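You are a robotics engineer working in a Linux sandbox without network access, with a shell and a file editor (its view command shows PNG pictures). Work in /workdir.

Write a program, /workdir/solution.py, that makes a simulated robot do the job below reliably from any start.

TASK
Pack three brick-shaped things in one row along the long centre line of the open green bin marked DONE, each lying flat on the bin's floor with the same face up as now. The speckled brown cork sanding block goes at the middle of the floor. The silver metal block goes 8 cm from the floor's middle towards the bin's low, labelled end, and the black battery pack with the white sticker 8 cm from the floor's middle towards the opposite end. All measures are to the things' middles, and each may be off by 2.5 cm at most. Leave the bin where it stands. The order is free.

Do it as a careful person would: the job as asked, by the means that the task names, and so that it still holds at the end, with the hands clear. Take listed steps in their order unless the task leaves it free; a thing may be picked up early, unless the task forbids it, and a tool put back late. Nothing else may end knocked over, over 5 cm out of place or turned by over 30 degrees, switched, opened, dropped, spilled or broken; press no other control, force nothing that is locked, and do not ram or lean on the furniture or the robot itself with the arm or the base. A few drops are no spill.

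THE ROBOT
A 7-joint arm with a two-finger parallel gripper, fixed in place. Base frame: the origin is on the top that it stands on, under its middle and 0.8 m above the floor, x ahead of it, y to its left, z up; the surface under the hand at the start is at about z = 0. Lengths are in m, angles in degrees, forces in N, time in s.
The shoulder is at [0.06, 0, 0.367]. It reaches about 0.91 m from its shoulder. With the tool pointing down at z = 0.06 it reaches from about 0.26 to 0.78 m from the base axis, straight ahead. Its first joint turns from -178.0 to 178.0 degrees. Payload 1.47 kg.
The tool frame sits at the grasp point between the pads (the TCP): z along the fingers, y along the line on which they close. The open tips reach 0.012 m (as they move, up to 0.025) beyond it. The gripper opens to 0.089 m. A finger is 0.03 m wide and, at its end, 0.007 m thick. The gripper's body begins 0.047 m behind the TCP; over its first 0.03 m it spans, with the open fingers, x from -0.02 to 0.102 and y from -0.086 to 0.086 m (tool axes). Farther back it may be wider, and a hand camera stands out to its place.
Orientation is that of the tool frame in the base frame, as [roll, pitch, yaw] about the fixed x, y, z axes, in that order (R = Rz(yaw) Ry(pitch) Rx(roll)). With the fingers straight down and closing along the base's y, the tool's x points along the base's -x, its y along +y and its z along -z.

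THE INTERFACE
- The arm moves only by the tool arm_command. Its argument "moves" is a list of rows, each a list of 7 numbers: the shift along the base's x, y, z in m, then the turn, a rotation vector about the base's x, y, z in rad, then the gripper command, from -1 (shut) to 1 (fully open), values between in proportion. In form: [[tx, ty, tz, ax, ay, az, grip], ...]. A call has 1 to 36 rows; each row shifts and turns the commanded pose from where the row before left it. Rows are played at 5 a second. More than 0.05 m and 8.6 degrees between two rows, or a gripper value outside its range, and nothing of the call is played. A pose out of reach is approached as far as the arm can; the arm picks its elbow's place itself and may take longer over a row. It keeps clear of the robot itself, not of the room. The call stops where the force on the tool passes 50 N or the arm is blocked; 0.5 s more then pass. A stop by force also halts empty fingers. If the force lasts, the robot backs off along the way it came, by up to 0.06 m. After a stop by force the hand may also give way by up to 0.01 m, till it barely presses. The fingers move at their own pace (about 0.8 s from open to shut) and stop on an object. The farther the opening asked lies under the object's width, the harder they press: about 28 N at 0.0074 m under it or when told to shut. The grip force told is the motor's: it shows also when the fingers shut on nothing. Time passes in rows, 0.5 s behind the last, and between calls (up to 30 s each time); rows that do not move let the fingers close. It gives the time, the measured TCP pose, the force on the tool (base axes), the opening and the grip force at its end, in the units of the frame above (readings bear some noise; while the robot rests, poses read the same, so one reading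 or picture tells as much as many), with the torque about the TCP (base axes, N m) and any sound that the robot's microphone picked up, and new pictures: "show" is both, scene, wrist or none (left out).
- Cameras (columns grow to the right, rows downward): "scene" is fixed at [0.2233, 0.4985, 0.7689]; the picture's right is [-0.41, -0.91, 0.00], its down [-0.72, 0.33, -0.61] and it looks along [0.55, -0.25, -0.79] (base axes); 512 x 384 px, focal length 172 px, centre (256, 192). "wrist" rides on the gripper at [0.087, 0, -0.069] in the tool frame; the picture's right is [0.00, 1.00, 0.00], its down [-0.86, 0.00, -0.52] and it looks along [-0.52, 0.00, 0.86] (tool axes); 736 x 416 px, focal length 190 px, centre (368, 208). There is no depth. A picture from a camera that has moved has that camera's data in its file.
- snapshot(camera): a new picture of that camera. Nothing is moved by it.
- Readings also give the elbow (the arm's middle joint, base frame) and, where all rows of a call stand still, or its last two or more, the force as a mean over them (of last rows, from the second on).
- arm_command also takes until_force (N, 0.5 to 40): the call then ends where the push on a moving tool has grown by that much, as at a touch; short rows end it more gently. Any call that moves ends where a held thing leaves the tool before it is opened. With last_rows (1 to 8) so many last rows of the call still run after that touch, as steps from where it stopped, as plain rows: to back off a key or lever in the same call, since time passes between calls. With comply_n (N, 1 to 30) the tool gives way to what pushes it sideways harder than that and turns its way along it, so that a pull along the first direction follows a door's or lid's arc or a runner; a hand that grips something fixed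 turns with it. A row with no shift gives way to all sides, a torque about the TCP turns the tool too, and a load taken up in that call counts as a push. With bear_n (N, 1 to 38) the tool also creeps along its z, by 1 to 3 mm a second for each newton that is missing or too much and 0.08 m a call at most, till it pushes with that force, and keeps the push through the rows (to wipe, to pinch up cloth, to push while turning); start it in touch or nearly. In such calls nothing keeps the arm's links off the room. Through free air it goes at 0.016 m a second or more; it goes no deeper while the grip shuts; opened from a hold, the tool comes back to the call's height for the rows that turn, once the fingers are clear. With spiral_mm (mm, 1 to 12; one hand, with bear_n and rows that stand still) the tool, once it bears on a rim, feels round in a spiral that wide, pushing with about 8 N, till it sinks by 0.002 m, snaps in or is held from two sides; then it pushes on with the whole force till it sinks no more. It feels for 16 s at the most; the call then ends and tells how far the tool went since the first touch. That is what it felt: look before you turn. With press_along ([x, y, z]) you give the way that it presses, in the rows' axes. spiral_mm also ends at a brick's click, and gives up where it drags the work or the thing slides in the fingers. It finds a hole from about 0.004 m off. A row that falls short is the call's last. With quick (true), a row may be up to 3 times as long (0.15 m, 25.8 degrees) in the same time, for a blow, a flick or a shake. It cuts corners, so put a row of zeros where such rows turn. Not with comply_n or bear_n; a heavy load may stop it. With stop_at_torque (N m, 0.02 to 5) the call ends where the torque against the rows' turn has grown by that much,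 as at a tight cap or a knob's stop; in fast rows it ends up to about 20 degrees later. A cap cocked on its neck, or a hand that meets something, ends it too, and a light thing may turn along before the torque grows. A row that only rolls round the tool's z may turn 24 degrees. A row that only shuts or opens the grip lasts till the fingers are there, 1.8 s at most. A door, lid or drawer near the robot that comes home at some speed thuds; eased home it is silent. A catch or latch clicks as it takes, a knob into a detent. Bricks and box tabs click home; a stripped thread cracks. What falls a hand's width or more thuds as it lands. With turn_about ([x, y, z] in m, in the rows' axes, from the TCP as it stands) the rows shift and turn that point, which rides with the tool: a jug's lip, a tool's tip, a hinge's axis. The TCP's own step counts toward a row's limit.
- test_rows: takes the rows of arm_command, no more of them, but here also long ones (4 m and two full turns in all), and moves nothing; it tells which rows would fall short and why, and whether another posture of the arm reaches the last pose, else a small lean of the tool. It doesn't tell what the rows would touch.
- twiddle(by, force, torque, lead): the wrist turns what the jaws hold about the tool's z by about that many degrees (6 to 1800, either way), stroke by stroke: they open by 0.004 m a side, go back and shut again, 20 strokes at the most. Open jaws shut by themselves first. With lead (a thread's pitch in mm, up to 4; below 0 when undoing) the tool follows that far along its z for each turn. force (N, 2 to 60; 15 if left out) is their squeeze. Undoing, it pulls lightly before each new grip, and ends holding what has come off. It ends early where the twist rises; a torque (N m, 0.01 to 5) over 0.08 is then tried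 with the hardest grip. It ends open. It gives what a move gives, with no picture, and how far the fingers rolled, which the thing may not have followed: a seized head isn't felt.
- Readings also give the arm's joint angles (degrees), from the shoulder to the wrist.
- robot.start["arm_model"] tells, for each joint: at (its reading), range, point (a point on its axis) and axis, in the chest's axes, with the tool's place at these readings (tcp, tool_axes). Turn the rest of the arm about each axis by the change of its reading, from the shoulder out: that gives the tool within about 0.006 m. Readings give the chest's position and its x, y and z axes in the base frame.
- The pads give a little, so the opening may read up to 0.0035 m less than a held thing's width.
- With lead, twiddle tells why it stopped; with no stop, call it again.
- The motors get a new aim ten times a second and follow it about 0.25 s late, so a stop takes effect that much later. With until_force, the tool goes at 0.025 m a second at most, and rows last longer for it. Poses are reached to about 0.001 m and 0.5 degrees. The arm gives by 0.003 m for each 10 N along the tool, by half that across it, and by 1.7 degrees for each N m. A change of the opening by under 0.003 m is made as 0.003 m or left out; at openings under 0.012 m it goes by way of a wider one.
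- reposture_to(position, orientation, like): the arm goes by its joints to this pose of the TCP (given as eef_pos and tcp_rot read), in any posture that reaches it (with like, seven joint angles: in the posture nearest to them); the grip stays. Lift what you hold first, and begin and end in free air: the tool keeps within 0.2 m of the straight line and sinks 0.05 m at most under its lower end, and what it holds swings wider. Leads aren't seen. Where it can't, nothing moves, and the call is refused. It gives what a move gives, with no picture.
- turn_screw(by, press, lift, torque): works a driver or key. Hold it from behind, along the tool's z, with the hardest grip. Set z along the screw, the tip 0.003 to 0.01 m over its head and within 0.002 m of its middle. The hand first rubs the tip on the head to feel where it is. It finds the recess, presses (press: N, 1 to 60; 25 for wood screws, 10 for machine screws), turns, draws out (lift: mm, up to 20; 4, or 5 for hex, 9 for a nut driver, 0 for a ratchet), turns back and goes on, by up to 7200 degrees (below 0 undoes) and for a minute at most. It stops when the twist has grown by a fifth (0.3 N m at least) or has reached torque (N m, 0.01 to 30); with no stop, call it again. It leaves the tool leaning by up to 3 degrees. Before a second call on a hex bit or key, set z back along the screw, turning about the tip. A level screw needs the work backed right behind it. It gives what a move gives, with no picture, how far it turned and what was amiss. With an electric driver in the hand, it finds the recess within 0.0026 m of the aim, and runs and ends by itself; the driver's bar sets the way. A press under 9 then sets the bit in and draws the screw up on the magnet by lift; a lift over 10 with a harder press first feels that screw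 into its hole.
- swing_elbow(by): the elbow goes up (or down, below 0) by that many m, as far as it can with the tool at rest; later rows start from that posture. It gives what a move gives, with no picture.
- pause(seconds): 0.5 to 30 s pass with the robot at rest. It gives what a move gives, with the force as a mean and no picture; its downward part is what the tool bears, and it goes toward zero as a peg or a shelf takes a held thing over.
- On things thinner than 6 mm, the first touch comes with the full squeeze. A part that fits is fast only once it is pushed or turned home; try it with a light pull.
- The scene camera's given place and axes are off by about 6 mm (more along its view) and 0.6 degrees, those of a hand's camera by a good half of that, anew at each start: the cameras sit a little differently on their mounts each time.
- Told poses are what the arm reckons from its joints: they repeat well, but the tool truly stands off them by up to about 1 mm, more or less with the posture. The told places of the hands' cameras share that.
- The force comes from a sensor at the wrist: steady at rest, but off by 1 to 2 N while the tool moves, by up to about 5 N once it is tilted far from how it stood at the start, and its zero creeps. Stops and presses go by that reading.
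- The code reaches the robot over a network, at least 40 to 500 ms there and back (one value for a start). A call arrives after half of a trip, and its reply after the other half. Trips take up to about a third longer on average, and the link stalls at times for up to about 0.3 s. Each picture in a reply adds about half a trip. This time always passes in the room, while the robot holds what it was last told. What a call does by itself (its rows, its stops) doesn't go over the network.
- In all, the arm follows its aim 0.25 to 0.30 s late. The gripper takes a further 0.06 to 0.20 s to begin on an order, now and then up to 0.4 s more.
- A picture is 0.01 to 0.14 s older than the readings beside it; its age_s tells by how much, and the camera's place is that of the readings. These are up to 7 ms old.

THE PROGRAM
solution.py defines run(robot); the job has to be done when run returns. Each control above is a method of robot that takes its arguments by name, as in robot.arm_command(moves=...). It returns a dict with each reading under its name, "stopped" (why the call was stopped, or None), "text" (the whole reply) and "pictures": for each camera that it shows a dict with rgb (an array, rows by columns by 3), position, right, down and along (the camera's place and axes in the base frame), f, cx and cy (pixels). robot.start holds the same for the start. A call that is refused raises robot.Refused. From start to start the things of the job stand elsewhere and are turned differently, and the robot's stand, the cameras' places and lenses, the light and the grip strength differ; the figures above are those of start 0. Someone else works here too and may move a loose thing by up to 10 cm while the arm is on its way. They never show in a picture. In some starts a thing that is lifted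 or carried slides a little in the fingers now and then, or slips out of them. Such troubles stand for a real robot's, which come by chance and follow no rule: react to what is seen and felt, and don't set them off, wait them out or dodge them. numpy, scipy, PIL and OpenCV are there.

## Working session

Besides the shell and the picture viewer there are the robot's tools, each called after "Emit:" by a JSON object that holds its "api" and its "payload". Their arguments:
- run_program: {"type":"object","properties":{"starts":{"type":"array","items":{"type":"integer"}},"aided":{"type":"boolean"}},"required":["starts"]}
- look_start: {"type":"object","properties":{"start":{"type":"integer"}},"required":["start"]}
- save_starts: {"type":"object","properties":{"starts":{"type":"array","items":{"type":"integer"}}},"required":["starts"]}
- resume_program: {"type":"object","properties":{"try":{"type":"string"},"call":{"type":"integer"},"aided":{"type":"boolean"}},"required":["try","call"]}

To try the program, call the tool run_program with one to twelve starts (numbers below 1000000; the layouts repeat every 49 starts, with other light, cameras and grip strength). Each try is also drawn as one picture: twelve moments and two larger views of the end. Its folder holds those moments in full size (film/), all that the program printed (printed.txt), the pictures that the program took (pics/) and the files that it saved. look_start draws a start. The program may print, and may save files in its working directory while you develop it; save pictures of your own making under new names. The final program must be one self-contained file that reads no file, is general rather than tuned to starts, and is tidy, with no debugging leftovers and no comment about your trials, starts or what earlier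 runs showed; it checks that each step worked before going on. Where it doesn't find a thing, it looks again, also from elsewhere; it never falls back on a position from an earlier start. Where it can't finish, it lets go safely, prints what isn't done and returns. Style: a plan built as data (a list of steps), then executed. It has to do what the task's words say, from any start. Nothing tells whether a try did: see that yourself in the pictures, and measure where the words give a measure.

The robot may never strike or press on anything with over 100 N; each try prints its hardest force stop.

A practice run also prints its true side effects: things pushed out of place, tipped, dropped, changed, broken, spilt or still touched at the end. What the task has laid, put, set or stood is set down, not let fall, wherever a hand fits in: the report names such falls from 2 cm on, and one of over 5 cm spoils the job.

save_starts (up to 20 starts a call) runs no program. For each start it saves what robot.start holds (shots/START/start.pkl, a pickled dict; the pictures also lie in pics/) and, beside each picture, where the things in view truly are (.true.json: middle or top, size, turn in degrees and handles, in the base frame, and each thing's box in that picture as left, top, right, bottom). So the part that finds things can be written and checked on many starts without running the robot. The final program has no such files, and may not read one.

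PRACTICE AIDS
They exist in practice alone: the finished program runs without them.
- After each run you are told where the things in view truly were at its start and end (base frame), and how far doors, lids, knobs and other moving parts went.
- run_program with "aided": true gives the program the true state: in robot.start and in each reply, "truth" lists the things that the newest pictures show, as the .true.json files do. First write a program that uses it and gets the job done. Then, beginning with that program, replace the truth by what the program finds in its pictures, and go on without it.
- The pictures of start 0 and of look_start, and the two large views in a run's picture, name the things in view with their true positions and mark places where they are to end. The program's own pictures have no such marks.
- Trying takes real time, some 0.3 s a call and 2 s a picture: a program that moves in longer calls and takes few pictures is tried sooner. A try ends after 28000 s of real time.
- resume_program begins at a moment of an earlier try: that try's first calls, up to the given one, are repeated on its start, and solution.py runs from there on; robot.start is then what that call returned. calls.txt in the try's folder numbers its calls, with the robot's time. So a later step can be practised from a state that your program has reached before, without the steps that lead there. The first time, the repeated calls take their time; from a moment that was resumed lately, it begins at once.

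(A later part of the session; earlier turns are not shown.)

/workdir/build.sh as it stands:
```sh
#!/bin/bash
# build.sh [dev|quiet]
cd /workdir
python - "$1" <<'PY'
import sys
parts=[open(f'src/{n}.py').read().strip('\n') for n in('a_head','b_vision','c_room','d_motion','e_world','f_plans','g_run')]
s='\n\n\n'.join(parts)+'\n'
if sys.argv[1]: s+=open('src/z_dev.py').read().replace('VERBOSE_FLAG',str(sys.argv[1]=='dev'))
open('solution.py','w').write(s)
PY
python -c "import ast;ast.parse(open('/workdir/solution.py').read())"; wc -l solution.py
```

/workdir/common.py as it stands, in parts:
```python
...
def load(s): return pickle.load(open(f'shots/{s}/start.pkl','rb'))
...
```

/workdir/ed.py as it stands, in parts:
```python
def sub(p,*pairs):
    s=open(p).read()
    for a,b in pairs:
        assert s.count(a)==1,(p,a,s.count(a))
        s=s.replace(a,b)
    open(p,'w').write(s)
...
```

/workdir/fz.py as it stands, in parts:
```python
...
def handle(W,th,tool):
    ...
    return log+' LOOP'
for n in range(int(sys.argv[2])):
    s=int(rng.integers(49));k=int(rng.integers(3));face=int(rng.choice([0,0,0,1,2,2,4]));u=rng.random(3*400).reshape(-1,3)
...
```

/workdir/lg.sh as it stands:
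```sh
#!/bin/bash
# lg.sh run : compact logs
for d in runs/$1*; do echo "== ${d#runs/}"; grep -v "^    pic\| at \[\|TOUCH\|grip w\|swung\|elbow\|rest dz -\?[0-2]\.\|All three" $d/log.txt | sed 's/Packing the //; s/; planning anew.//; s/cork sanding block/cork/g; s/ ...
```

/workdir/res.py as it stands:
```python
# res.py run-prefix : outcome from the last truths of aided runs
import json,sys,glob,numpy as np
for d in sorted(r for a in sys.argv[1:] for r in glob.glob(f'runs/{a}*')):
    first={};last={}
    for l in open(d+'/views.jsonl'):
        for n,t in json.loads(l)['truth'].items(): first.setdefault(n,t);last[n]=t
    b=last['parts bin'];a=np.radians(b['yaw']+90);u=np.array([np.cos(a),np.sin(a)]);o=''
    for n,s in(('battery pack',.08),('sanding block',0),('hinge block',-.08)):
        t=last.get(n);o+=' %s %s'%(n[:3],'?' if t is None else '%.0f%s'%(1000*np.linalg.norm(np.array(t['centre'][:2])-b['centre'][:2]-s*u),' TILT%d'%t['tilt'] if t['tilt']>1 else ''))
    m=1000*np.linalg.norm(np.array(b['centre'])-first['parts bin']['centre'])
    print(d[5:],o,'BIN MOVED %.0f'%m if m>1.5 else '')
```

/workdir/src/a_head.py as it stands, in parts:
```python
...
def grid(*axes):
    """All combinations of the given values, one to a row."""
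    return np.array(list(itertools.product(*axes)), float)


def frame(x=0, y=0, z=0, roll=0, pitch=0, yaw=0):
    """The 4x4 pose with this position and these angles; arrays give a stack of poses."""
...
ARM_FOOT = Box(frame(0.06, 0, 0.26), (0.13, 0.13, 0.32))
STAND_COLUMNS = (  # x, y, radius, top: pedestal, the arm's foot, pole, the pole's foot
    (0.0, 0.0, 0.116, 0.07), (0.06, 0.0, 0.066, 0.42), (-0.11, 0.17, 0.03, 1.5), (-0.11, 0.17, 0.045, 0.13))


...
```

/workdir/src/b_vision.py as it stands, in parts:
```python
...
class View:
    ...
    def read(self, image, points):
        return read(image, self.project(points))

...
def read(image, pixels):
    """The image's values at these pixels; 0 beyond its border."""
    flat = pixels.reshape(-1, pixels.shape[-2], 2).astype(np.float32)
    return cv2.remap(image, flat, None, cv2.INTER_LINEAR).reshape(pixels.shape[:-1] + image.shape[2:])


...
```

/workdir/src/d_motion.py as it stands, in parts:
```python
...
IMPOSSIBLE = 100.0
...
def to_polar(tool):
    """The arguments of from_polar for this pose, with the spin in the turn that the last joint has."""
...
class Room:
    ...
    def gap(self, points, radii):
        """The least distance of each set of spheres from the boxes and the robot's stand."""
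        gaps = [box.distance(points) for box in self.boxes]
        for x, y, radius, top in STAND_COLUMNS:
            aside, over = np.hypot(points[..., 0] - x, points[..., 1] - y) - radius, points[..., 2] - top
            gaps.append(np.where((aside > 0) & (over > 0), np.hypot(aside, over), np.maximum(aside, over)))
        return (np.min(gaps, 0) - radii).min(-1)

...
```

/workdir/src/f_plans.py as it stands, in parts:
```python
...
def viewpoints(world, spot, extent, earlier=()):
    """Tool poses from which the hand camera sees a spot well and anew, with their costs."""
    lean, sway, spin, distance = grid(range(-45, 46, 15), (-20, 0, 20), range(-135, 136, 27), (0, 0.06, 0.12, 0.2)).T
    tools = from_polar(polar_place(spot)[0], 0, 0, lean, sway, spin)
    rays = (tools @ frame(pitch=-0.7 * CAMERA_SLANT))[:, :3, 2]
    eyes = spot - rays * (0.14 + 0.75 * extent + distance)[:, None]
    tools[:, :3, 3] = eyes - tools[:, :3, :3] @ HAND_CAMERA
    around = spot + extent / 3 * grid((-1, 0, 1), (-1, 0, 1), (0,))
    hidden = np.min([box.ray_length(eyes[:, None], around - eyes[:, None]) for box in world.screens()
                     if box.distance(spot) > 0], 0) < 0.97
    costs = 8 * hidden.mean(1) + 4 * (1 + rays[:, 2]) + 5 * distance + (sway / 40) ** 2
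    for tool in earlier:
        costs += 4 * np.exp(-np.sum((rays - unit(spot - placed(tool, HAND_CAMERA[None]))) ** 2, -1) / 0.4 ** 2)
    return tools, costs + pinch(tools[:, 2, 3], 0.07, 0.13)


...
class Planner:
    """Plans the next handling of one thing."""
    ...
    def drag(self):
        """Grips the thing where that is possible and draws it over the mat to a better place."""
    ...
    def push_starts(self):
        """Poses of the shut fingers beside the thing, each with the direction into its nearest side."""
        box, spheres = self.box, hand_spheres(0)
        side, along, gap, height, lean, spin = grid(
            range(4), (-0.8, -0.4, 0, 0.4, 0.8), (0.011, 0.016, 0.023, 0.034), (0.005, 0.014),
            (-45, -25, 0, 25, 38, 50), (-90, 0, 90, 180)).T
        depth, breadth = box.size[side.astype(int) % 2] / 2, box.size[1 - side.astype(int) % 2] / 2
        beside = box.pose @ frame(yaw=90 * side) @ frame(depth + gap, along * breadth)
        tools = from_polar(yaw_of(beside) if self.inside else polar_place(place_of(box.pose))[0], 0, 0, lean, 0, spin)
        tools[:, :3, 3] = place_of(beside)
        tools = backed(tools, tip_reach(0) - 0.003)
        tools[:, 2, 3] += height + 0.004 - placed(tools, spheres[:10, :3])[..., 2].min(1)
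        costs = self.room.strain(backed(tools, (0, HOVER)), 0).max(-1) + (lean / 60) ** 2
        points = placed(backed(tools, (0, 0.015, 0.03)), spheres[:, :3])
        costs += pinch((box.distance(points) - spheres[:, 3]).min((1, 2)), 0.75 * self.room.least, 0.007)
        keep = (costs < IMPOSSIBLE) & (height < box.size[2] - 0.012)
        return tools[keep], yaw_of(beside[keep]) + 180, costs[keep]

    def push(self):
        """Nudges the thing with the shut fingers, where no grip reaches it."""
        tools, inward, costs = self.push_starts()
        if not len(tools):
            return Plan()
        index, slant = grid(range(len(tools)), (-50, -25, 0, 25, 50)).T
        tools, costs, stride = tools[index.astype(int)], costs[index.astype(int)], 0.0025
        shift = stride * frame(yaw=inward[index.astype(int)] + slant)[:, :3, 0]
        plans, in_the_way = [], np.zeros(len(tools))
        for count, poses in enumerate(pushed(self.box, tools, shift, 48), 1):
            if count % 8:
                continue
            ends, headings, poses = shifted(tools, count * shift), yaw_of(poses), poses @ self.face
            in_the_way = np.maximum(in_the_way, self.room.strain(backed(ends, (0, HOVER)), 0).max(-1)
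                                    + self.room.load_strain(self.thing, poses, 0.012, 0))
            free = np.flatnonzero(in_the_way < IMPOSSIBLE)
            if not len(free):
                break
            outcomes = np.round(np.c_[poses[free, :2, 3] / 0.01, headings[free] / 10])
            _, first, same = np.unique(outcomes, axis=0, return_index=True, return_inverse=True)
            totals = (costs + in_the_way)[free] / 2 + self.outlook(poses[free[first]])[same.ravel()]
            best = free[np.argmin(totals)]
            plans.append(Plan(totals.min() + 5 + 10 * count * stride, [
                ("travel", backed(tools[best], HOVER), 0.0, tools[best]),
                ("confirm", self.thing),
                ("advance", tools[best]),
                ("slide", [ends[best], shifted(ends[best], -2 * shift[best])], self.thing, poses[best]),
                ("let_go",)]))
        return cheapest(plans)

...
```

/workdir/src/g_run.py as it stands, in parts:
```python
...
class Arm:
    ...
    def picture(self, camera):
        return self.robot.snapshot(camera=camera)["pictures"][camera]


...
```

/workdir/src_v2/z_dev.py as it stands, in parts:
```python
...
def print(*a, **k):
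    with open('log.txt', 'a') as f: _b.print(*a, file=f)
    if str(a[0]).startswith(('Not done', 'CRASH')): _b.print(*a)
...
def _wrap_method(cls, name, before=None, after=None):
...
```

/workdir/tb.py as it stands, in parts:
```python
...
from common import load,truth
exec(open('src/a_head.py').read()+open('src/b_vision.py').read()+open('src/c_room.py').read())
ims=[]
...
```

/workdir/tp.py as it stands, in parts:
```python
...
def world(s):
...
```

Emit:
{"api": "run_program", "payload": {"starts": [50,51,54,60,82,84,86,92,97], "aided": true}}

```text
start 50: the program ran to its end; ended at 183 s after 108 calls; force stops 0; side effects: none; picture: runs/032_start50/film.png
truly, at the start (base frame, m): sanding block middle [0.1, -0.583, 0.015], turned 0.0 degrees; riveted parts bin top [0.268, -0.253, 0.004], turned -82.0 degrees; hinge block middle [0.267, -0.594, 0.011], turned -90.0 degrees; battery pack middle [0.171, 0.18, 0.023], turned 16.0 degrees; parts bin middle [0.268, -0.253, 0.045], turned -82.0 degrees
truly, at the end (base frame, m): sanding block middle [0.264, -0.254, 0.019], turned -83.0 degrees; riveted parts bin top [0.268, -0.253, 0.004], turned -82.0 degrees; hinge block middle [0.184, -0.264, 0.015], turned -82.0 degrees; battery pack middle [0.35, -0.241, 0.027], turned 8.0 degrees; parts bin middle [0.268, -0.253, 0.045], turned -82.0 degrees
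truly, parts that move: upholstery bench first drawer slides from 0 (shut) to 331 (open) mm: 11 at the start, 11 to 11 on the way, 11 at the end

start 51: the program ran to its end; ended at 165 s after 93 calls; force stops 0; side effects: none; picture: runs/032_start51/film.png
truly, at the start (base frame, m): sanding block middle [0.68, 0.059, 0.015], turned 90.0 degrees; riveted parts bin top [0.41, 0.272, 0.004], turned 71.0 degrees; hinge block middle [0.65, 0.245, 0.011], turned 0.0 degrees; battery pack middle [0.096, 0.276, 0.023], turned -22.0 degrees; parts bin middle [0.41, 0.272, 0.045], turned 71.0 degrees
truly, at the end (base frame, m): sanding block middle [0.415, 0.27, 0.019], turned 71.0 degrees; riveted parts bin top [0.41, 0.272, 0.004], turned 71.0 degrees; hinge block middle [0.49, 0.245, 0.015], turned 72.0 degrees; battery pack middle [0.331, 0.309, 0.027], turned 161.0 degrees; parts bin middle [0.41, 0.272, 0.045], turned 71.0 degrees; upholstery bench first drawer middle [0.47, 0.213, -0.124], slid to 0.011 (shut 0.0, open 0.331)
truly, parts that move: upholstery bench first drawer slides from 0 (shut) to 331 (open) mm: 11 at the start, 11 to 11 on the way, 11 at the end

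start 54: the program ran to its end; ended at 217 s after 121 calls; force stops 0; side effects: none; picture: runs/032_start54/film.png
truly, at the start (base frame, m): sanding block middle [0.787, 0.09, 0.015], turned 90.0 degrees; riveted parts bin top [0.392, 0.075, 0.004], turned 109.0 degrees; hinge block middle [0.673, 0.241, 0.011], turned 0.0 degrees; battery pack middle [0.007, 0.272, 0.023], turned 126.0 degrees; parts bin middle [0.392, 0.075, 0.045], turned 109.0 degrees; air cell middle [0.37, -0.198, 0.017]; air cell middle [0.57, -0.198, 0.017]
truly, at the end (base frame, m): sanding block middle [0.392, 0.073, 0.019], turned -71.0 degrees; riveted parts bin top [0.392, 0.075, 0.004], turned 108.0 degrees; hinge block middle [0.473, 0.103, 0.015], turned 109.0 degrees; battery pack middle [0.312, 0.049, 0.027], turned 19.0 degrees; parts bin middle [0.392, 0.075, 0.045], turned 108.0 degrees; air cell middle [0.37, -0.198, 0.017]; air cell middle [0.171, -0.198, 0.017]; air cell middle [0.57, -0.198, 0.017]; upholstery bench first drawer middle [0.47, 0.213, -0.124], slid to 0.011 (shut 0.0, open 0.331)
truly, parts that move: upholstery bench first drawer slides from 0 (shut) to 331 (open) mm: 11 at the start, 11 to 11 on the way, 11 at the end; upholstery bench second drawer slides from 0 (shut) to 331 (open) mm: 0 at the start, 0 to 0 on the way, 0 at the end

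start 60: the program ran to its end; ended at 195 s after 119 calls; force stops 0; side effects: none; picture: runs/032_start60/film.png
truly, at the start (base frame, m): sanding block middle [0.069, -0.181, 0.015], turned -45.0 degrees; riveted parts bin top [0.354, 0.26, 0.004], turned 12.0 degrees; hinge block middle [0.347, -0.12, 0.011], turned -135.0 degrees; battery pack middle [0.547, 0.127, 0.023], turned -6.0 degrees; parts bin middle [0.354, 0.26, 0.045], turned 12.0 degrees
truly, at the end (base frame, m): sanding block middle [0.355, 0.253, 0.019], turned 12.0 degrees; riveted parts bin top [0.354, 0.26, 0.004], turned 12.0 degrees; hinge block middle [0.371, 0.177, 0.015], turned -168.0 degrees; battery pack middle [0.337, 0.342, 0.027], turned -78.0 degrees; parts bin middle [0.354, 0.26, 0.045], turned 12.0 degrees; air cell middle [0.093, 0.373, 0.017]; air cell middle [0.234, 0.515, 0.017]; upholstery bench first drawer middle [0.313, 0.012, -0.124], slid to 0.011 (shut 0.0, open 0.331)
truly, parts that move: upholstery bench first drawer slides from 0 (shut) to 331 (open) mm: 11 at the start, 11 to 11 on the way, 11 at the end

start 82: the program ran to its end; ended at 383 s after 245 calls; force stops 0; side effects: none; picture: runs/032_start82/film.png
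truly, at the start (base frame, m): sanding block middle [-0.057, 0.197, 0.015], turned -90.0 degrees; riveted parts bin top [0.398, 0.088, 0.004], turned -126.0 degrees; battery pack middle [0.284, -0.154, 0.023], turned -154.0 degrees; parts bin middle [0.398, 0.088, 0.045], turned -126.0 degrees; air cell middle [0.43, 0.398, 0.017]
truly, at the end (base frame, m): sanding block middle [0.396, 0.092, 0.019], turned -126.0 degrees; riveted parts bin top [0.398, 0.088, 0.004], turned -126.0 degrees; hinge block middle [0.333, 0.136, 0.015], turned -127.0 degrees; battery pack middle [0.466, 0.039, 0.027], turned -36.0 degrees; parts bin middle [0.398, 0.088, 0.045], turned -126.0 degrees
truly, parts that move: upholstery bench first drawer slides from 0 (shut) to 331 (open) mm: 11 at the start, 11 to 11 on the way, 11 at the end

start 84: the program ran to its end; ended at 296 s after 185 calls; force stops 0; side effects: none; picture: runs/032_start84/film.png
truly, at the start (base frame, m): sanding block middle [0.619, 0.13, 0.015], turned 90.0 degrees; riveted parts bin top [0.317, 0.197, 0.004], turned 157.0 degrees; hinge block middle [0.648, 0.362, 0.011], turned 0.0 degrees; battery pack middle [-0.005, 0.247, 0.023], turned -151.0 degrees; parts bin middle [0.317, 0.197, 0.045], turned 157.0 degrees; upholstery bench first drawer middle [0.47, 0.213, -0.124], slid to 0.011 (shut 0.0, open 0.331)
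truly, at the end (base frame, m): sanding block middle [0.317, 0.203, 0.019], turned 157.0 degrees; riveted parts bin top [0.317, 0.197, 0.004], turned 157.0 degrees; hinge block middle [0.349, 0.275, 0.015], turned -23.0 degrees; battery pack middle [0.285, 0.118, 0.027], turned -114.0 degrees; parts bin middle [0.317, 0.197, 0.045], turned 157.0 degrees
truly, parts that move: upholstery bench first drawer slides from 0 (shut) to 331 (open) mm: 11 at the start, 11 to 11 on the way, 11 at the end

start 86: the program ran to its end; ended at 234 s after 155 calls; force stops 0; side effects: none; picture: runs/032_start86/film.png
truly, at the start (base frame, m): sanding block middle [0.545, -0.018, 0.015], turned 90.0 degrees; riveted parts bin top [0.34, 0.205, 0.004], turned -26.0 degrees; hinge block middle [0.662, 0.234, 0.011], turned 0.0 degrees; battery pack middle [0.014, 0.306, 0.023], turned 79.0 degrees; parts bin middle [0.34, 0.205, 0.045], turned -26.0 degrees
truly, at the end (base frame, m): sanding block middle [0.338, 0.201, 0.019], turned -26.0 degrees; riveted parts bin top [0.34, 0.205, 0.004], turned -26.0 degrees; hinge block middle [0.304, 0.127, 0.015], turned -26.0 degrees; battery pack middle [0.376, 0.281, 0.027], turned 64.0 degrees; parts bin middle [0.34, 0.205, 0.045], turned -26.0 degrees; upholstery bench first drawer middle [0.47, 0.213, -0.124], slid to 0.011 (shut 0.0, open 0.331)
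truly, parts that move: upholstery bench first drawer slides from 0 (shut) to 331 (open) mm: 11 at the start, 11 to 11 on the way, 11 at the end; upholstery bench second drawer slides from 0 (shut) to 331 (open) mm: 0 at the start, 0 to 0 on the way, 0 at the end

start 92: the program ran to its end; ended at 295 s after 168 calls; force stops 0; side effects: none; picture: runs/032_start92/film.png
truly, at the start (base frame, m): sanding block middle [0.055, -0.176, 0.015], turned 0.0 degrees; hinge block middle [0.201, -0.152, 0.011], turned -90.0 degrees; battery pack middle [0.199, 0.477, 0.023], turned -94.0 degrees
truly, at the end (base frame, m): sanding block middle [0.038, 0.397, 0.019], turned 1.0 degrees; riveted parts bin top [0.037, 0.393, 0.004], turned -180.0 degrees; hinge block middle [0.036, 0.478, 0.015], turned 0.0 degrees; battery pack middle [0.038, 0.31, 0.027], turned -90.0 degrees; parts bin middle [0.037, 0.393, 0.045], turned -180.0 degrees; air cell middle [-0.198, 0.43, 0.017]; air cell middle [-0.198, 0.23, 0.017]; neck pad middle [-0.23, 0.65, 0.025]
truly, parts that move: upholstery bench first drawer slides from 0 (shut) to 331 (open) mm: 11 at the start, 11 to 11 on the way, 11 at the end

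start 97: the program ran to its end; ended at 132 s after 91 calls; force stops 0; side effects: none; picture: runs/032_start97/film.png
truly, at the start (base frame, m): sanding block middle [0.029, -0.682, 0.015], turned 0.0 degrees; riveted parts bin top [0.098, -0.389, 0.004], turned -63.0 degrees; hinge block middle [0.126, -0.654, 0.011], turned -90.0 degrees; battery pack middle [0.164, -0.133, 0.023], turned -12.0 degrees; parts bin middle [0.098, -0.389, 0.045], turned -63.0 degrees
truly, at the end (base frame, m): sanding block middle [0.094, -0.392, 0.019], turned 117.0 degrees; riveted parts bin top [0.098, -0.389, 0.004], turned -63.0 degrees; hinge block middle [0.022, -0.428, 0.015], turned -63.0 degrees; battery pack middle [0.174, -0.351, 0.027], turned -153.0 degrees; parts bin middle [0.098, -0.389, 0.045], turned -63.0 degrees; air cell middle [-0.198, -0.37, 0.017]; air cell middle [-0.198, -0.57, 0.017]
```

```bash
cd /workdir; python res.py 032; ./lg.sh 032 | grep -v "err 0\|PLAN.* pick\|deliver\|rest dz\|left the tool"
```

```text
032_start50  bat 3 san 4 hin 5 
032_start51  bat 11 san 5 hin 4 
032_start54  bat 4 san 2 hin 6 
032_start60  bat 4 san 7 hin 5 
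032_start82  bat 4 san 4 hin 1 
032_start84  bat 5 san 6 hin 4 
032_start86  bat 4 san 4 hin 6 
032_start92  bat 3 san 4 hin 5 
032_start97  bat 5 san 5 hin 5 
== 032_start50
== 032_start51
== 032_start54
== 032_start60
cork: stopped in row 2: the force on the tool changed by as much as was asked
== 032_start82
battery: the battery slipped out of the fingers
 tumbled fit bat d3 s0.94 face 0 tilt 0 e [ 0. 1. -1.] true tilt 0
t107 PLAN cork s 10.4 drag [115.39 0.27 0.03 -18.22 8.39 -23.91] move [0.13 0.075] 30
 tumbled fit cor d3 s0.95 face 0 tilt 0 e [-0. 1. 0.] true tilt 0
t268 PLAN silver 7.2 drag [-172.54 0.24 0.03 -9.91 1.32 -7.54] move [-0.078 -0.045] 0
 tumbled fit sil d3 s0.95 face 0 tilt 0 e [ 1. -0. 0.] true tilt 0
== 032_start84
t14 PLAN batter 8.7 drag [105.67 0.27 0.04 -19.49 -4.58 12.71] move [0.045 0.078] 0
 tumbled fit bat d3 s0.96 face 0 tilt 0 e [-1. 0. -1.] true tilt 0
battery: the battery isn't where it was
 tumbled fit bat d3 s0.97 face 0 tilt 0 e [-0. 1. -1.] true tilt 0
t84 PLAN batter 8.3 drag [103.52 0.27 0.04 -28.58 -9.53 16.91] move [0. 0.04] 0
 tumbled fit bat d3 s0.96 face 0 tilt 0 e [-1. 0. -1.] true tilt 0
silver: the silver slipped out of the fingers
 tumbled fit sil d3 s0.91 face 0 tilt 0 e [-1. 0. 0.] true tilt 0
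== 032_start86
silver: the fingers didn't get hold of the silver
 tumbled fit sil d3 s0.94 face 0 tilt 0 e [ 1. -0. 0.] true tilt 0
silver: the silver slipped out of the fingers
 tumbled fit sil d3 s0.94 face 0 tilt 0 e [0. 1. 0.] true tilt 0
== 032_start92
t16 PLAN batter 3.9 drag [ 73.79 0.5 0.04 -0. 0. -77.91] move [0.04 0. ] 0
 tumbled fit bat d3 s0.95 face 0 tilt 0 e [ 0. 0. -1.] true tilt 0
t119 PLAN cork s 9.2 push [-117.84 0.2 0.04 -41.89 -18.22 19.22] move [ 0.055 -0.004] -40
 tumbled fit cor d3 s0.94 face 0 tilt 0 e [-1. -1. 0.] true tilt 0
== 032_start97
```

```bash
cd /workdir; export OMP_NUM_THREADS=1; cat tp.py | head -40; (python fz3.py 1 40 plate 13 > v/f1.txt 2>&1 &  python fz3.py 2 130 any 68 71 101 > v/f2.txt 2>&1; wait); cat v/f1.txt v/f2.txt; nproc
```

```text
# offline planner test with true poses
exec(open('dv.py').read())
def world(s):
    d=load(s);T=truth(s);W=World()
    tool=frame(*d['eef_pos'],*d['tcp_rot'])
    for v in(View(d['pictures']['scene']),View(d['pictures']['wrist'],(tool,d['gripper_width']))): W.update(v)
    for th in W.things:
        n,dy=names[th.name]
        if th.is_bin and n not in T: T[n]={'centre':T['riveted parts bin']['top'],'yaw':T['riveted parts bin']['yaw']}
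        if n in T: th.pose=frame(*T[n]['centre'][:2],0 if th.is_bin else th.size[2]/2,yaw=T[n]['yaw']+dy);th.doubt=.003
        else: th.pose=None
    W.bench.note_clutter(W.boxes())
    return W,tool
def desc(W,th,r,grip):
    if r is None: return 'None'
    h=r@inverse(grip);return '%d z%.2f'%(len(r),placed(h,CORNERS*th.size)[...,2].min(-1).max())
def solve(W,th,tool,s):
    for k in range(6):
        t0=time.time();P=Planner(W,th,tool);p=P.next_handling()
        if not p.steps: print(s,th.name,'NO PLAN');return
        ks=[x[0] for x in p.steps];kind='lift' if 'lift' in ks else 'let_go' if 'grip' in ks else 'back_out';t=p.steps[2][1]
        o='%2d %-3s %-4s %4.1f R%.2f %s %.1fs'%(s,th.name[:3],{'lift':'pick','let_go':'drag','back_out':'push'}[kind],p.cost,polar_place(place_of(th.pose))[1],np.round(to_polar(t)[[3,4,5]]),time.time()-t0)
        if kind=='lift':
            grip=inverse(th.pose)@t;w=p.steps[3][2];t0=time.time();P.tool=shifted(t,-t[:3,2]*LIFT/-t[2,2]);q=P.deliver(grip,w,P.slots)
            if not q.steps: q=P.deliver(grip,w,P.asides());o+=' ASIDE'
            at=shifted(t,-t[:3,2]*LIFT/-t[2,2]);rs=[]
            for st in q.steps:
                if st[0]=='travel': rs.append(P.room.route(at,st[1],w,th,grip)[1]);at=st[1]
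            th.pose=q.steps[-2][1];rel=inverse(W.bin.pose)@th.pose
            print(o,'w',w,np.round(rel[:2,3]*1000),round(yaw_of(rel)),'face',face_of(th.pose),'c%.1f'%q.cost,'GATE' if len(rs)>1 else 'over',[desc(W,th,r,grip) for r in rs],'%.1fs'%(time.time()-t0))
            if 'ASIDE' not in o: return
            continue
        new=[x for x in p.steps if x[0]=='slide'][0][3];print(o,'move',np.round(place_of(new)-place_of(th.pose),3)[:2],round(wrap(yaw_of(new)-yaw_of(th.pose))));th.pose=new
if __name__=='__main__':
  for s in map(int,sys.argv[1:]):
    W,tool=world(s)
    for th in W.bricks:
        if th.pose is None or W.bin.pose is None: print(s,th.name,'unknown');continue
        solve(W,th,tool,s)
    [ 283. -216.] 9 polar 92 0.19 yaw -64 [0.075 0.05  0.045] cost 49.4 [ 77.71   0.24   0.03 -24.33  -5.93  12.86] awk 44.1
    [ 283. -216.] 9 polar 92 0.19 yaw -64 [0.075 0.05  0.045] cost 49.4 [ 77.71   0.24   0.03 -24.33  -5.93  12.86] awk 44.1
    [ 283. -216.] 9 polar 92 0.19 yaw -64 [0.075 0.05  0.045] cost 49.4 [ 77.71   0.24   0.03 -24.33  -5.93  12.86] awk 44.1
13 5 bat [0.054 0.188] 28 R0.19 plate -32/7  push push push push push push push LOOP 26s
0 of 1
    [ 409. -479.] -78 polar 19 0.90 yaw -30 [0.07  0.045 0.022] cost 43.3 [20.37  0.82  0.03 49.99 -1.   -0.84] awk 37.7
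    [ 409. -479.] -78 polar 19 0.90 yaw -30 [0.07  0.045 0.022] cost 43.3 [20.37  0.82  0.03 49.99 -1.   -0.84] awk 37.7
    [ 409. -479.] -78 polar 19 0.90 yaw -30 [0.07  0.045 0.022] cost 43.3 [20.37  0.82  0.03 49.99 -1.   -0.84] awk 37.7
68 0 sil [0.913 0.295] -11 R0.90 plate 776/816  push push push push push push push LOOP 14s
    [ 148. -313.] 46 polar 116 0.20 yaw -3 [0.075 0.05  0.045] cost 50.3 [101.85   0.25   0.03 -24.34  -5.91  12.82] awk 44.8
    [ 148. -313.] 46 polar 116 0.20 yaw -3 [0.075 0.05  0.045] cost 50.3 [101.85   0.25   0.03 -24.34  -5.91  12.82] awk 44.8
    [ 148. -313.] 46 polar 116 0.20 yaw -3 [0.075 0.05  0.045] cost 50.3 [101.85   0.25   0.03 -24.34  -5.91  12.82] awk 44.8
71 35 bat [-0.029  0.183] -67 R0.20 plate -37/8  push push push push push push push LOOP 20s
    [ 381. -474.] -76 polar 18 0.88 yaw -27 [0.07  0.045 0.022] cost 41.9 [19.19  0.81  0.03 37.99 -0.78 -1.  ] awk 36.5
    [ 381. -475.] -71 polar 18 0.88 yaw -22 [0.07  0.045 0.022] cost 41.8 [19.07  0.8   0.03 37.99 -0.75 -0.96] awk 36.4
    [ 381. -475.] -71 polar 18 0.88 yaw -22 [0.07  0.045 0.022] cost 41.8 [19.07  0.8   0.03 37.99 -0.75 -0.96] awk 36.4
101 0 sil [0.897 0.271] -9 R0.88 plate 759/798  push push push push push push push LOOP 17s
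0 of 3
1
```

```bash
cd /workdir; export OMP_NUM_THREADS=1; cat ed.py; cat dv.py | head -20; python - <<'E'
import pickle
d=pickle.load(open('shots/0/start.pkl','rb'))
for j in d['arm_model']['joints'] if 'joints' in d['arm_model'] else d['arm_model'].items(): print(j)
E
```

```text
def sub(p,*pairs):
    s=open(p).read()
    for a,b in pairs:
        assert s.count(a)==1,(p,a,s.count(a))
        s=s.replace(a,b)
    open(p,'w').write(s)
def between(p,a,b):
    s=open(p).read();i=s.index(a);return s[i:s.index(b,i)]
# dev: load the program's code and run pictures
import sys,time,glob,json,re
from common import load,truth,pic
exec(''.join(open(f'src/{n}.py').read() for n in('a_head','b_vision','c_room','d_motion','e_world','f_plans')))
np.set_printoptions(suppress=True,precision=3,linewidth=200)
names={'cork sanding block':('sanding block',0),'silver block':('hinge block',0),'battery pack':('battery pack',90),'bin':('parts bin',90)}
def wrist_files(run): return sorted((f[:-4] for f in glob.glob(f'runs/{run}/pics/*_wrist.png')),key=lambda f:int(f.split('/')[-1].split('_')[0]))
def tool_of(c):
    y=c['right'];a=np.radians(31.15);z=c['along']*np.cos(a)-c['down']*np.sin(a);x=np.cross(y,z)
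    t=np.eye(4);t[:3,:3]=np.stack([x,y,z],1);t[:3,3]=c['position']-t[:3,:3]@[.0866,0,-.0685];return t
def wview(f,w=.089,m=(0,0,0)):
    c=pic(f);v=View(c,(tool_of(c),w));v.correct(np.array(m)/1000);v.rgb=c['rgb'];return v
def overlay(v,th,pose,col=(255,0,255),im=None,k=2):
    if im is None: im=cv2.resize(v.rgb[:,:,::-1],None,fx=k,fy=k,interpolation=cv2.INTER_CUBIC)
    for o in th.outlines:
        P=placed(pose,o.points);e=v.eye-P
        c=(dot(turned(pose,o.first),e)>0)!=(dot(turned(pose,o.second),e)>0)
        for p in v.project(P[c]): cv2.circle(im,tuple(((p+.5)*k*16-8).astype(int)),24,col,-1,cv2.LINE_AA,4)
    return im
def views_of(run):
('at', [-101.2, -50.61, 66.17, 124.41, 45.27, 84.22, 128.05])
('range', [[-175.0, 175.0], [-116.0, 118.0], [-175.0, 175.0], [-3.0, 181.0], [-175.0, 175.0], [-95.0, 178.0], [-175.0, 175.0]])
('point', [[0.06, 0.0, 0.0], [0.06, 0.0, 0.0], [0.104, 0.2221, 0.186], [0.1485, 0.1996, 0.2023], [0.4056, -0.0387, 0.222], [0.4056, -0.0387, 0.222], [0.4525, -0.0985, 0.125]])
('axis', [[0.0, 0.0, 1.0], [0.981, -0.1942, 0.0], [0.1501, 0.7582, 0.6345], [0.509, 0.4909, -0.707], [0.6145, -0.7825, -0.1009], [0.7865, 0.6176, -0.0003], [-0.0004, 0.0, -1.0]])
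('slides', [False, False, False, False, False, False, False])
('tcp', [0.4525, -0.0985, -0.0248])
('tool_axes', [[-1.0, -0.0017, 0.0004], [-0.0017, 1.0, 0.0], [-0.0004, 0.0, -1.0]])
```

```bash
cd /workdir; export OMP_NUM_THREADS=1; cp -r src src_v3; python - <<'E'
from ed import *
sub('src/f_plans.py',
 ("(-45, -25, 0, 25, 38, 50), (-90, 0, 90, 180)).T","(-60, -45, -25, 0, 25, 38, 50), (-90, 0, 90, 180)).T"),
 ("""            free = np.flatnonzero(in_the_way < IMPOSSIBLE)
            if not len(free):
                break
""","""            moved = np.linalg.norm((poses - self.thing.pose)[:, :3] * [0.03, 0.03, 0.03, 1], axis=(1, 2)) > 0.005
            free = np.flatnonzero((in_the_way < IMPOSSIBLE) & moved)
            if not len(free):
                continue
"""))
E
(python fz3.py 1 40 plate 13;  python fz3.py 2 130 any 68 71 101) 2>&1
```

```text
    [ 283. -216.] 9 polar 92 0.19 yaw -64 [0.075 0.05  0.045] cost 23.0 [109.59   0.21   0.03 -58.78  15.3  170.91] awk 44.1
    [ 196. -160.] -36 polar 60 0.19 yaw -77 [0.075 0.05  0.045] cost 5.4 [ 54.54   0.2    0.05 -14.39  16.12 111.83] awk 12.8
    [ 167. -245.] -36 polar 70 0.27 yaw -87 [0.075 0.05  0.045] cost 1.0 [69.58  0.27  0.04 -9.98 -0.58  3.28] awk 0.9
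13 5 bat [0.054 0.188] 28 R0.19 plate -32/7  push drag pick1 ok 8s
1 of 1
68 0 sil [0.913 0.295] -11 R0.90 plate 776/816  T NOPLAN 4s
    [ 148. -313.] 46 polar 116 0.20 yaw -3 [0.075 0.05  0.045] cost 50.9 [111.24   0.27   0.03 -59.92  -4.07  92.35] awk 44.8
    [ 152. -306.] 22 polar 116 0.20 yaw -26 [0.075 0.05  0.045] cost 12.9 [111.3    0.23   0.03 -47.83  16.76 165.37] awk 44.4
    [  14. -365.] 22 polar 105 0.34 yaw -15 [0.075 0.05  0.045] cost 4.9 [104.51   0.34   0.04   0.     0.    74.68] awk 4.8
71 35 bat [-0.029  0.183] -67 R0.20 plate -37/8  push drag pick5 ok 7s
    [ 381. -474.] -76 polar 18 0.88 yaw -27 [0.07  0.045 0.022] cost 41.9 [18.62  0.81  0.03 38.   -0.43 -0.55] awk 36.5
    [ 384. -478.] -67 polar 18 0.88 yaw -18 [0.07  0.045 0.022] cost 42.0 [18.37  0.82  0.03 50.   -0.39 -0.33] awk 36.4
    [ 384. -480.] -59 polar 18 0.89 yaw -10 [0.07  0.045 0.022] cost 42.2 [17.75  0.82  0.03 50.    0.01  0.01] awk 36.3
101 0 sil [0.897 0.271] -9 R0.88 plate 759/798  push push push push push T NOPLAN 15s
1 of 3
```

```bash
cd /workdir; export OMP_NUM_THREADS=1; cat >> src/z_dev.py <<'E'
def _sv(s):
    p = s.robot.start['pictures']
    for c in ('scene', 'wrist'):
        if c not in p: p[c] = s.arm.picture(c)
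_wrap_method(Packer, 'survey', before=_sv)
E
./build.sh dev; sed -n 10,22p runs/026_start152/calls.txt | cut -c1-150; timeout 560 python fz3.py 1 40 plate | grep -v " pick[0-9]* ok\| drag pick" | tail
```

```text
1831 solution.py
10 17.1 s snapshot
11 18.4 s test_rows
12 21.6 s arm_command
13 21.8 s test_rows
14 26.1 s arm_command
15 27.3 s pause
16 27.5 s snapshot
17 32.5 s reposture_to
18 32.6 s test_rows
19 33.8 s arm_command
20 34.9 s pause
21 35.1 s snapshot
22 36.2 s snapshot
40 of 40
```

Emit:
{"api": "resume_program", "payload": {"try": "026_start152", "call": 16, "aided": true}}

```text
start 152: the program ran to its end; ended at 195 s after 102 calls; force stops 0; side effects: none; picture: runs/033_start152/film.png
truly, at the start (base frame, m): sanding block middle [0.787, 0.09, 0.015], turned 90.0 degrees; riveted parts bin top [0.392, 0.075, 0.004], turned 109.0 degrees; hinge block middle [0.673, 0.241, 0.011], turned 0.0 degrees; battery pack middle [0.007, 0.272, 0.023], turned 126.0 degrees
truly, at the end (base frame, m): sanding block middle [0.394, 0.071, 0.019], turned 109.0 degrees; riveted parts bin top [0.392, 0.075, 0.004], turned 109.0 degrees; hinge block middle [0.473, 0.103, 0.015], turned 109.0 degrees; battery pack middle [-0.032, 0.184, 0.023], turned 125.0 degrees; parts bin middle [0.392, 0.075, 0.045], turned 109.0 degrees; upholstery bench first drawer middle [0.47, 0.213, -0.124], slid to 0.011 (shut 0.0, open 0.331); air cell middle [0.37, -0.198, 0.017]; air cell middle [0.57, -0.198, 0.017]
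truly, parts that move: upholstery bench first drawer slides from 0 (shut) to 331 (open) mm: 11 at the start, 11 to 11 on the way, 11 at the end; upholstery bench second drawer slides from 0 (shut) to 331 (open) mm: 0 at the start, 0 to 0 on the way, 0 at the end
Not done: the battery pack isn't in its place.
```

```bash
cd /workdir; cut -c1-170 runs/033_start152/log.txt | head -50; ls runs/033_start152/pics | head -30
```

```text
    pic1 S | bin d20 s0.69 | bat -- | cor d22 s0.95 e(-7,8,0)1 | sil d19 s0.95 e(-4,6,0)-1
    pic1 W | bin d20 s0.69 | bat d5 s0.77 e(-8,-3,-1)-0 | cor d22 s0.95 e(-7,8,0)1 | sil d19 s0.95 e(-4,6,0)-1
  t34 swung
  t35 at [  10.82    0.44    0.22  -29.96   -1.71 -132.03] dq [ 1. -0. -1.  0.  0. -0. -0.]
    pic2 W | bin d4 s0.84 e(2,-4)-0 | bat d5 s0.77 e(-8,-3,-1)-0 | cor d14 s0.69 e(7,-2,0)0 | sil d10 s0.75 e(4,-1,0)-1
  t48 at [107.73   0.3    0.16 -32.94  14.15   9.97] dq [-44.   5.  45.   0. -11.  -1.   9.]
    pic3 W | bin d4 s0.84 | bat d6 s0.72 e(1,-2,-1)-2 | cor d14 s0.69 e(7,-2,0)0 | sil d10 s0.75 e(4,-1,0)-1
t49 PLAN batter inf err 0.3750 
  t60 swung
  t61 at [ 11.94   0.66   0.18  28.27 -22.47 -31.76] dq [ 4.  0. -6. -1. -4. -1.  7.]
    pic4 W | bin d4 s0.84 e(2,-4)-0 | bat d6 s0.72 e(1,-2,-1)-2 | cor d4 s0.95 e(1,1,0)0 | sil d4 s0.87 e(-2,2,0)0
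t62 PLAN cork s 1.7 pick [  7.12   0.73   0.03   6.95  -0.85 -96.96]
  t69 at [  7.2    0.72   0.1    6.95  -0.86 -97.04] dq [-3.  0.  5.  0. -6. -0.  3.]
    pic5 W | bin d4 s0.84 e(2,-4)-0 | bat d6 s0.72 e(1,-2,-1)-2 | cor d3 s0.96 e(1,1,0)0 | sil d4 s0.87 e(-2,2,0)0
  grip w 0.0640 of 0.062 21.8 F [-0.1, 0.0, 0.5]
t78 PLAN cork s 0.1 deliver [-0. -0.] yaw -90 face 0 gate
  t82 at [ 14.48   0.54   0.07   7.06   0.85 -85.6 ] dq [-10.   1.  10.  -0. -14.   0.  10.]
    pic6 W | bin d4 s0.84 e(2,-4)-0 | bat d6 s0.72 e(1,-2,-1)-2 | cor d3 s0.96 e(1,0,-1)1 | sil d4 s0.87 e(-2,2,0)0
  t87 at [ 11.99   0.34   0.07   7.01   1.15 -83.13] dq [-7.  0.  5. -0. -7.  0.  5.]
      stop: stopped in row 12: TOUCH [0.3921, 0.0707, 0.0372] F [0.4, 0.1, 1.1] w 0.0636
  rest dz -0.5
  t96 swung
  t98 at [ 12.82   0.34   0.16  -0.     0.   -81.79] dq [-2.  0.  2. -0.  0. -0. -0.]
    pic7 W | bin d4 s0.91 e(1,1)-0 | bat d6 s0.72 e(1,-2,-1)-2 | cor d3 s0.95 e(1,1,0)-0 | sil d4 s0.87 e(-2,2,0)0
t99 PLAN cork s 0.0 err 0.0037 
  t105 at [ 22.34   0.62   0.11  15.    -0.17 -27.65] dq [ -7.   0.   7.  -0. -10.   0.   7.]
    pic8 W | bin d4 s0.91 e(1,1)-0 | bat d6 s0.72 e(1,-2,-1)-2 | cor d3 s0.95 e(1,1,0)-0 | sil d3 s0.95 e(1,0,0)0
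t106 PLAN silver 0.7 pick [  21.45    0.66    0.03   -0.      0.   -111.04]
  t113 at [  21.45    0.66    0.1    -0.      0.   -111.04] dq [ 6.  0. -8. -0.  9.  0. -5.]
    pic9 W | bin d4 s0.91 e(1,1)-0 | bat d6 s0.72 e(1,-2,-1)-2 | cor d3 s0.95 e(1,1,0)-0 | sil d3 s0.96 e(1,0,0)0
  grip w 0.0700 of 0.070 20.4 F [-0.5, 0.0, 0.9]
t122 PLAN silver 0.2 deliver [-85.   0.] yaw -90 face 0 gate
  t129 at [14.87  0.53  0.07  0.01 -0.2   3.93] dq [-12.   1.  12.  -0. -14.   1.   9.]
    pic10 W | bin d4 s0.91 e(1,1)-0 | bat d6 s0.72 e(1,-2,-1)-2 | cor d3 s0.95 e(1,1,0)-0 | sil d3 s0.96 e(-0,1,-0)-0
  t133 at [13.91  0.43  0.06  0.02 -0.2   4.89] dq [-12.   1.  10.  -0. -14.   1.  11.]
      stop: stopped in row 13: TOUCH [0.4725, 0.1028, 0.0316] F [0.0, 0.1, -1.7] w 0.07
  rest dz 0.0
  t143 at [14.    0.38  0.12 15.    0.    0.  ] dq [-11.   0.   6.  -1. -21.   0.  16.]
    pic11 W | bin d4 s0.91 e(1,1)-0 | bat d6 s0.72 e(1,-2,-1)-2 | cor d3 s0.96 e(0,-0,0)0 | sil d3 s0.95 e(1,0,0)-0
t144 PLAN silver 0.0 err 0.0055 
  t149 at [18.47  0.3   0.24 14.93 -1.47 48.51] dq [-7. -0.  8. -0.  9.  0. -6.]
    pic12 W | bin d4 s0.96 e(1,-0)-0 | bat d6 s0.72 e(1,-2,-1)-2 | cor d3 s0.96 e(0,-0,0)0 | sil d3 s0.95 e(1,0,0)-0
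  t157 at [106.04   0.25   0.12 -32.77  14.56  36.31] dq [-37.   3.  37.   0.  -8.  -1.   6.]
    pic13 W | bin d4 s0.96 e(1,-0)-0 | bat d4 s0.78 e(-0,0,-1)-3 | cor d3 s0.96 e(0,-0,0)0 | sil d3 s0.95 e(1,0,0)-0
t158 PLAN batter inf err 0.3742 
  t169 swung
  t171 at [ 16.63   0.38   0.24 -14.97   1.02 131.2 ] dq [-5.  0.  5. -0.  0. -0. -0.]
    pic14 W | bin d4 s0.95 e(0,-1)-0 | bat d4 s0.78 e(-0,0,-1)-3 | cor d4 s0.94 e(1,-2,0)-0 | sil d3 s0.95 e(1,0,0)-0
  t180 at [105.98   0.3    0.16 -32.81  14.47  36.46] dq [-42.   4.  42.   0.  -9.  -1.   7.]
    pic15 W | bin d4 s0.95 | bat d5 s0.76 e(0,-1,-1)-4 | cor d4 s0.94 e(1,-2,0)-0 | sil d3 s0.95 e(1,0,0)-0
021_wrist.json
021_wrist.png
022_scene.json
022_scene.png
028_wrist.json
028_wrist.png
040_wrist.json
040_wrist.png
046_wrist.json
046_wrist.png
053_wrist.json
053_wrist.png
063_wrist.json
063_wrist.png
076_wrist.json
076_wrist.png
083_wrist.json
083_wrist.png
090_wrist.json
090_wrist.png
102_wrist.json
102_wrist.png
113_wrist.json
113_wrist.png
118_wrist.json
118_wrist.png
125_wrist.json
125_wrist.png
131_wrist.json
131_wrist.png
```

```bash
cd /workdir; export OMP_NUM_THREADS=1; cat > t8.py <<'E'
import sys
a=sys.argv[1:];sys.argv=['x','0','0','v'];src=open('fz.py').read()
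exec(src[:src.index("for n in range(int(sys.argv[2]))")])
W,tool=world(int(a[0]));th=W.bricks[int(a[1])];th.pose=frame(float(a[2]),float(a[3]),th.size[2]/2,yaw=float(a[4]))
for tight in(0,1):
    P=Planner(W,th,tool,tight);t,i,c=P.push_starts();print('starts',len(t))
    for k in np.argsort(c)[:5]: print(np.round(to_polar(t[k]),2),round(i[k]),round(c[k],1))
    print(P.drag().cost,P.push().cost)
print(handle(W,th,tool))
E
for y in 35 32 30; do python t8.py 5 0 -0.032 0.184 $y; done
```

```text
starts 147
[101.1    0.25   0.04 -24.2   -6.47  14.08] 215 0.2
[101.1    0.25   0.03 -24.2   -6.47  14.08] 215 0.2
[103.4    0.25   0.03 -24.42  -5.52  11.97] 215 0.4
[103.4    0.25   0.04 -24.42  -5.52  11.97] 215 0.4
[100.15   0.25   0.03 -24.1   -6.86  14.95] 215 0.6
inf inf
starts 167
[101.1    0.25   0.04 -24.2   -6.47  14.08] 215 0.2
[101.1    0.25   0.03 -24.2   -6.47  14.08] 215 0.2
[103.4    0.25   0.03 -24.42  -5.52  11.97] 215 0.3
[103.4    0.25   0.04 -24.42  -5.52  11.97] 215 0.3
[100.15   0.25   0.04 -24.1   -6.86  14.95] 215 0.4
inf inf
 T NOPLAN
starts 152
[100.55   0.25   0.03 -24.14  -6.7   14.58] 212 0.2
[100.55   0.25   0.04 -24.14  -6.7   14.58] 212 0.2
[102.92   0.25   0.04 -24.38  -5.72  12.41] 212 0.6
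[102.92   0.25   0.03 -24.38  -5.72  12.41] 212 0.6
[100.09   0.25   0.04 -43.8  -11.57 101.81] 212 0.6
inf inf
starts 167
[100.55   0.25   0.03 -24.14  -6.7   14.58] 212 0.2
[100.55   0.25   0.04 -24.14  -6.7   14.58] 212 0.2
[102.92   0.25   0.03 -24.38  -5.72  12.41] 212 0.4
[102.92   0.25   0.04 -24.38  -5.72  12.41] 212 0.4
[100.09   0.25   0.04 -43.8  -11.57 101.81] 212 0.6
inf inf
 T NOPLAN
starts 142
[100.2    0.25   0.04 -24.1   -6.84  14.9 ] 210 0.2
[100.2    0.25   0.03 -24.1   -6.84  14.9 ] 210 0.2
[100.58   0.25   0.04 -43.87 -11.23 -78.55] 210 0.6
[100.58   0.25   0.04 -43.87 -11.23 101.45] 210 0.6
[100.58   0.25   0.03 -43.87 -11.23 101.45] 210 0.6
inf inf
starts 168
[100.2    0.25   0.04 -24.1   -6.84  14.9 ] 210 0.2
[100.2    0.25   0.03 -24.1   -6.84  14.9 ] 210 0.2
[102.61   0.25   0.03 -24.35  -5.85  12.69] 210 0.5
[102.61   0.25   0.04 -24.35  -5.85  12.69] 210 0.5
[100.58   0.25   0.04 -43.87 -11.23 -78.55] 210 0.6
inf inf
 T NOPLAN
```

View /workdir/runs/033_start152/pics/118_wrist.png

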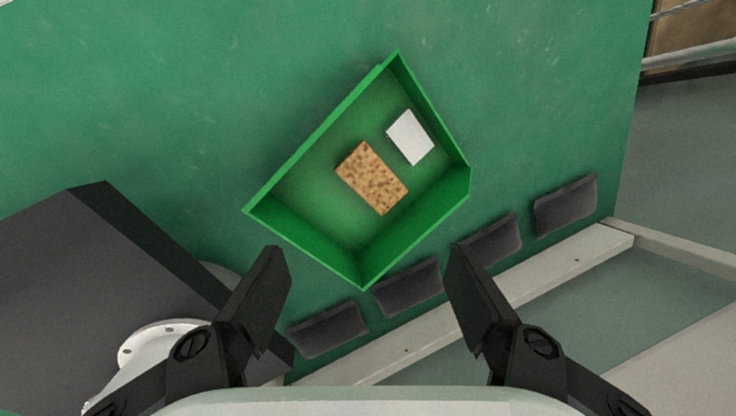

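```bash
cd /workdir; python - <<'E'
import cv2,numpy as np
a=[cv2.imread(f'runs/033_start152/pics/{n}_wrist.png') for n in('125','040')]
cv2.imwrite('v/a.png',(255*(np.vstack(a)/255)**.6).astype(np.uint8))
E
```

```text
(no output)
```

View /workdir/v/a.png

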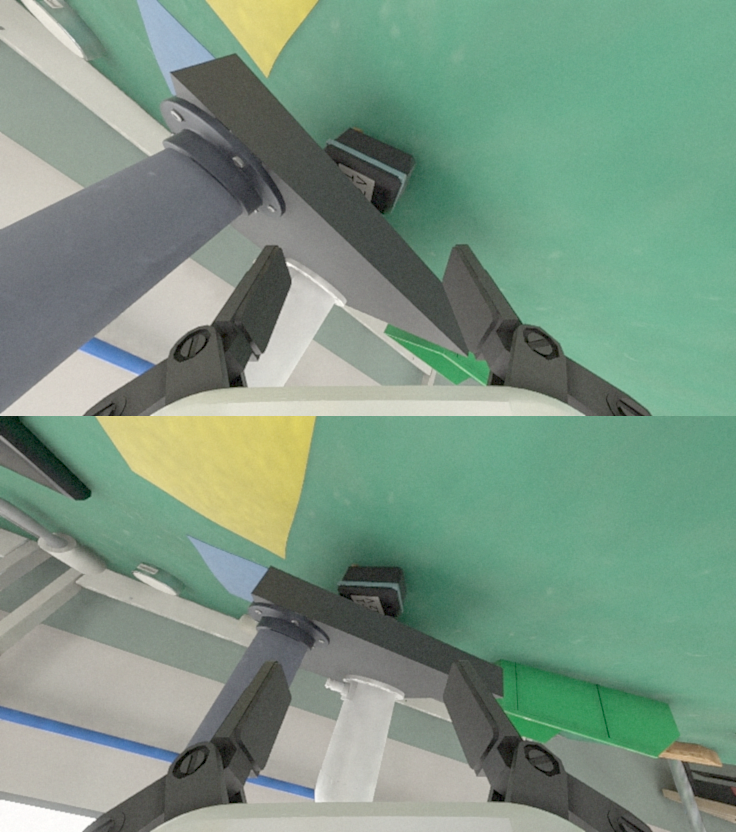

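```bash
cd /workdir; export OMP_NUM_THREADS=1; python - <<'E'
from ed import *
sub('src/b_vision.py' if 'STAND_COLUMNS = ' in open('src/b_vision.py').read() else 'src/a_head.py',
 ("""STAND_COLUMNS = (  # x, y, radius, top: pedestal, the arm's foot, pole, the pole's foot
    (0.0, 0.0, 0.116, 0.07), (0.06, 0.0, 0.066, 0.42), (-0.11, 0.17, 0.03, 1.5), (-0.11, 0.17, 0.045, 0.13))
""","""STAND_COLUMNS = (  # x, y, radius, bottom and top
    (0.0, 0.0, 0.116, -0.1, 0.07),  # the pedestal under the plate
    (0.06, 0.0, 0.066, 0.1, 0.42),  # the arm's foot
    (-0.11, 0.17, 0.03, 0.1, 1.5),  # the pole
    (-0.11, 0.17, 0.045, 0.095, 0.13))  # the pole's foot
"""))
sub('src/d_motion.py',
 ("""        for x, y, radius, top in STAND_COLUMNS:
            aside, over = np.hypot(points[..., 0] - x, points[..., 1] - y) - radius, points[..., 2] - top
""","""        for x, y, radius, bottom, top in STAND_COLUMNS:
            aside = np.hypot(points[..., 0] - x, points[..., 1] - y) - radius
            over = np.maximum(points[..., 2] - top, bottom - points[..., 2])
"""))
E
for y in 35 32 ; do python t8.py 5 0 -0.032 0.184 $y | grep -v "^\["; done
```

```text
starts 147
inf 50.18417525429452
starts 167
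inf 49.89921467892845
    [ 365. -241.] -164 polar 117 0.21 yaw -82 [0.075 0.05  0.045] cost 50.2 [103.4    0.25   0.03 -24.42  -5.52  11.97] awk 44.4
    [ 370. -239.] -156 polar 118 0.20 yaw -75 [0.075 0.05  0.045] cost 50.4 [105.04   0.25   0.04 -44.28  -9.02 -80.87] awk 44.4
    [ 372. -238.] -147 polar 119 0.20 yaw -66 [0.075 0.05  0.045] cost 50.6 [103.09   0.24   0.03 -59.07 -13.41 -82.09] awk 44.4
 push push push T push T NOPLAN
starts 152
inf 50.16684310568994
starts 167
inf 49.99105343209315
    [ 365. -241.] -167 polar 117 0.21 yaw -85 [0.075 0.05  0.045] cost 50.2 [103.25   0.25   0.04 -44.22  -9.38  99.5 ] awk 44.4
    [ 371. -238.] -156 polar 118 0.20 yaw -75 [0.075 0.05  0.045] cost 50.5 [105.4    0.25   0.04 -44.26  -9.12 -80.76] awk 44.4
    [ 374. -238.] -147 polar 119 0.20 yaw -67 [0.075 0.05  0.045] cost 50.7 [103.51   0.24   0.03 -59.06 -13.49 -82.04] awk 44.4
 push push push T NOPLAN
```

```bash
cd /workdir; export OMP_NUM_THREADS=1; cp src/f_plans.py v/f_keep.py; python - <<'E'
from ed import *
sub('src/f_plans.py',
 ("side, along, gap, height, lean, spin = grid(","side, along, gap, height, lean, sway, spin = grid("),
 ("(-60, -45, -25, 0, 25, 38, 50), (-90, 0, 90, 180)).T","(-65,-55, -45, -25, 0, 25, 38, 50), (-25,0,25), range(-150,181,30)).T"),
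 ("0, 0, lean, 0, spin)","0, 0, lean, sway, spin)"))
E
time python t8.py 5 0 -0.032 0.184 35 | grep -v "^\[" ; cp v/f_keep.py src/f_plans.py
```

```text
starts 1871
inf 49.643357164125284
starts 2326
inf 49.46801985551006
    [ 365. -241.] -164 polar 117 0.21 yaw -82 [0.075 0.05  0.045] cost 49.6 [109.78   0.27   0.03 -27.65  21.99 -23.37] awk 44.4
    [ 363. -233.] 167 polar 116 0.20 yaw 70 [0.075 0.05  0.045] cost 9.4 [114.     0.22   0.03 -58.78  15.27 170.93] awk 44.1
    [ 333. -319.] 167 polar 108 0.28 yaw 78 [0.075 0.05  0.045] cost 1.0 [107.93   0.28   0.04  -9.8    2.01 -11.46] awk 0.9
 push drag pick1 ok
real	1m1.603s
user	0m53.187s
sys	0m8.426s
```

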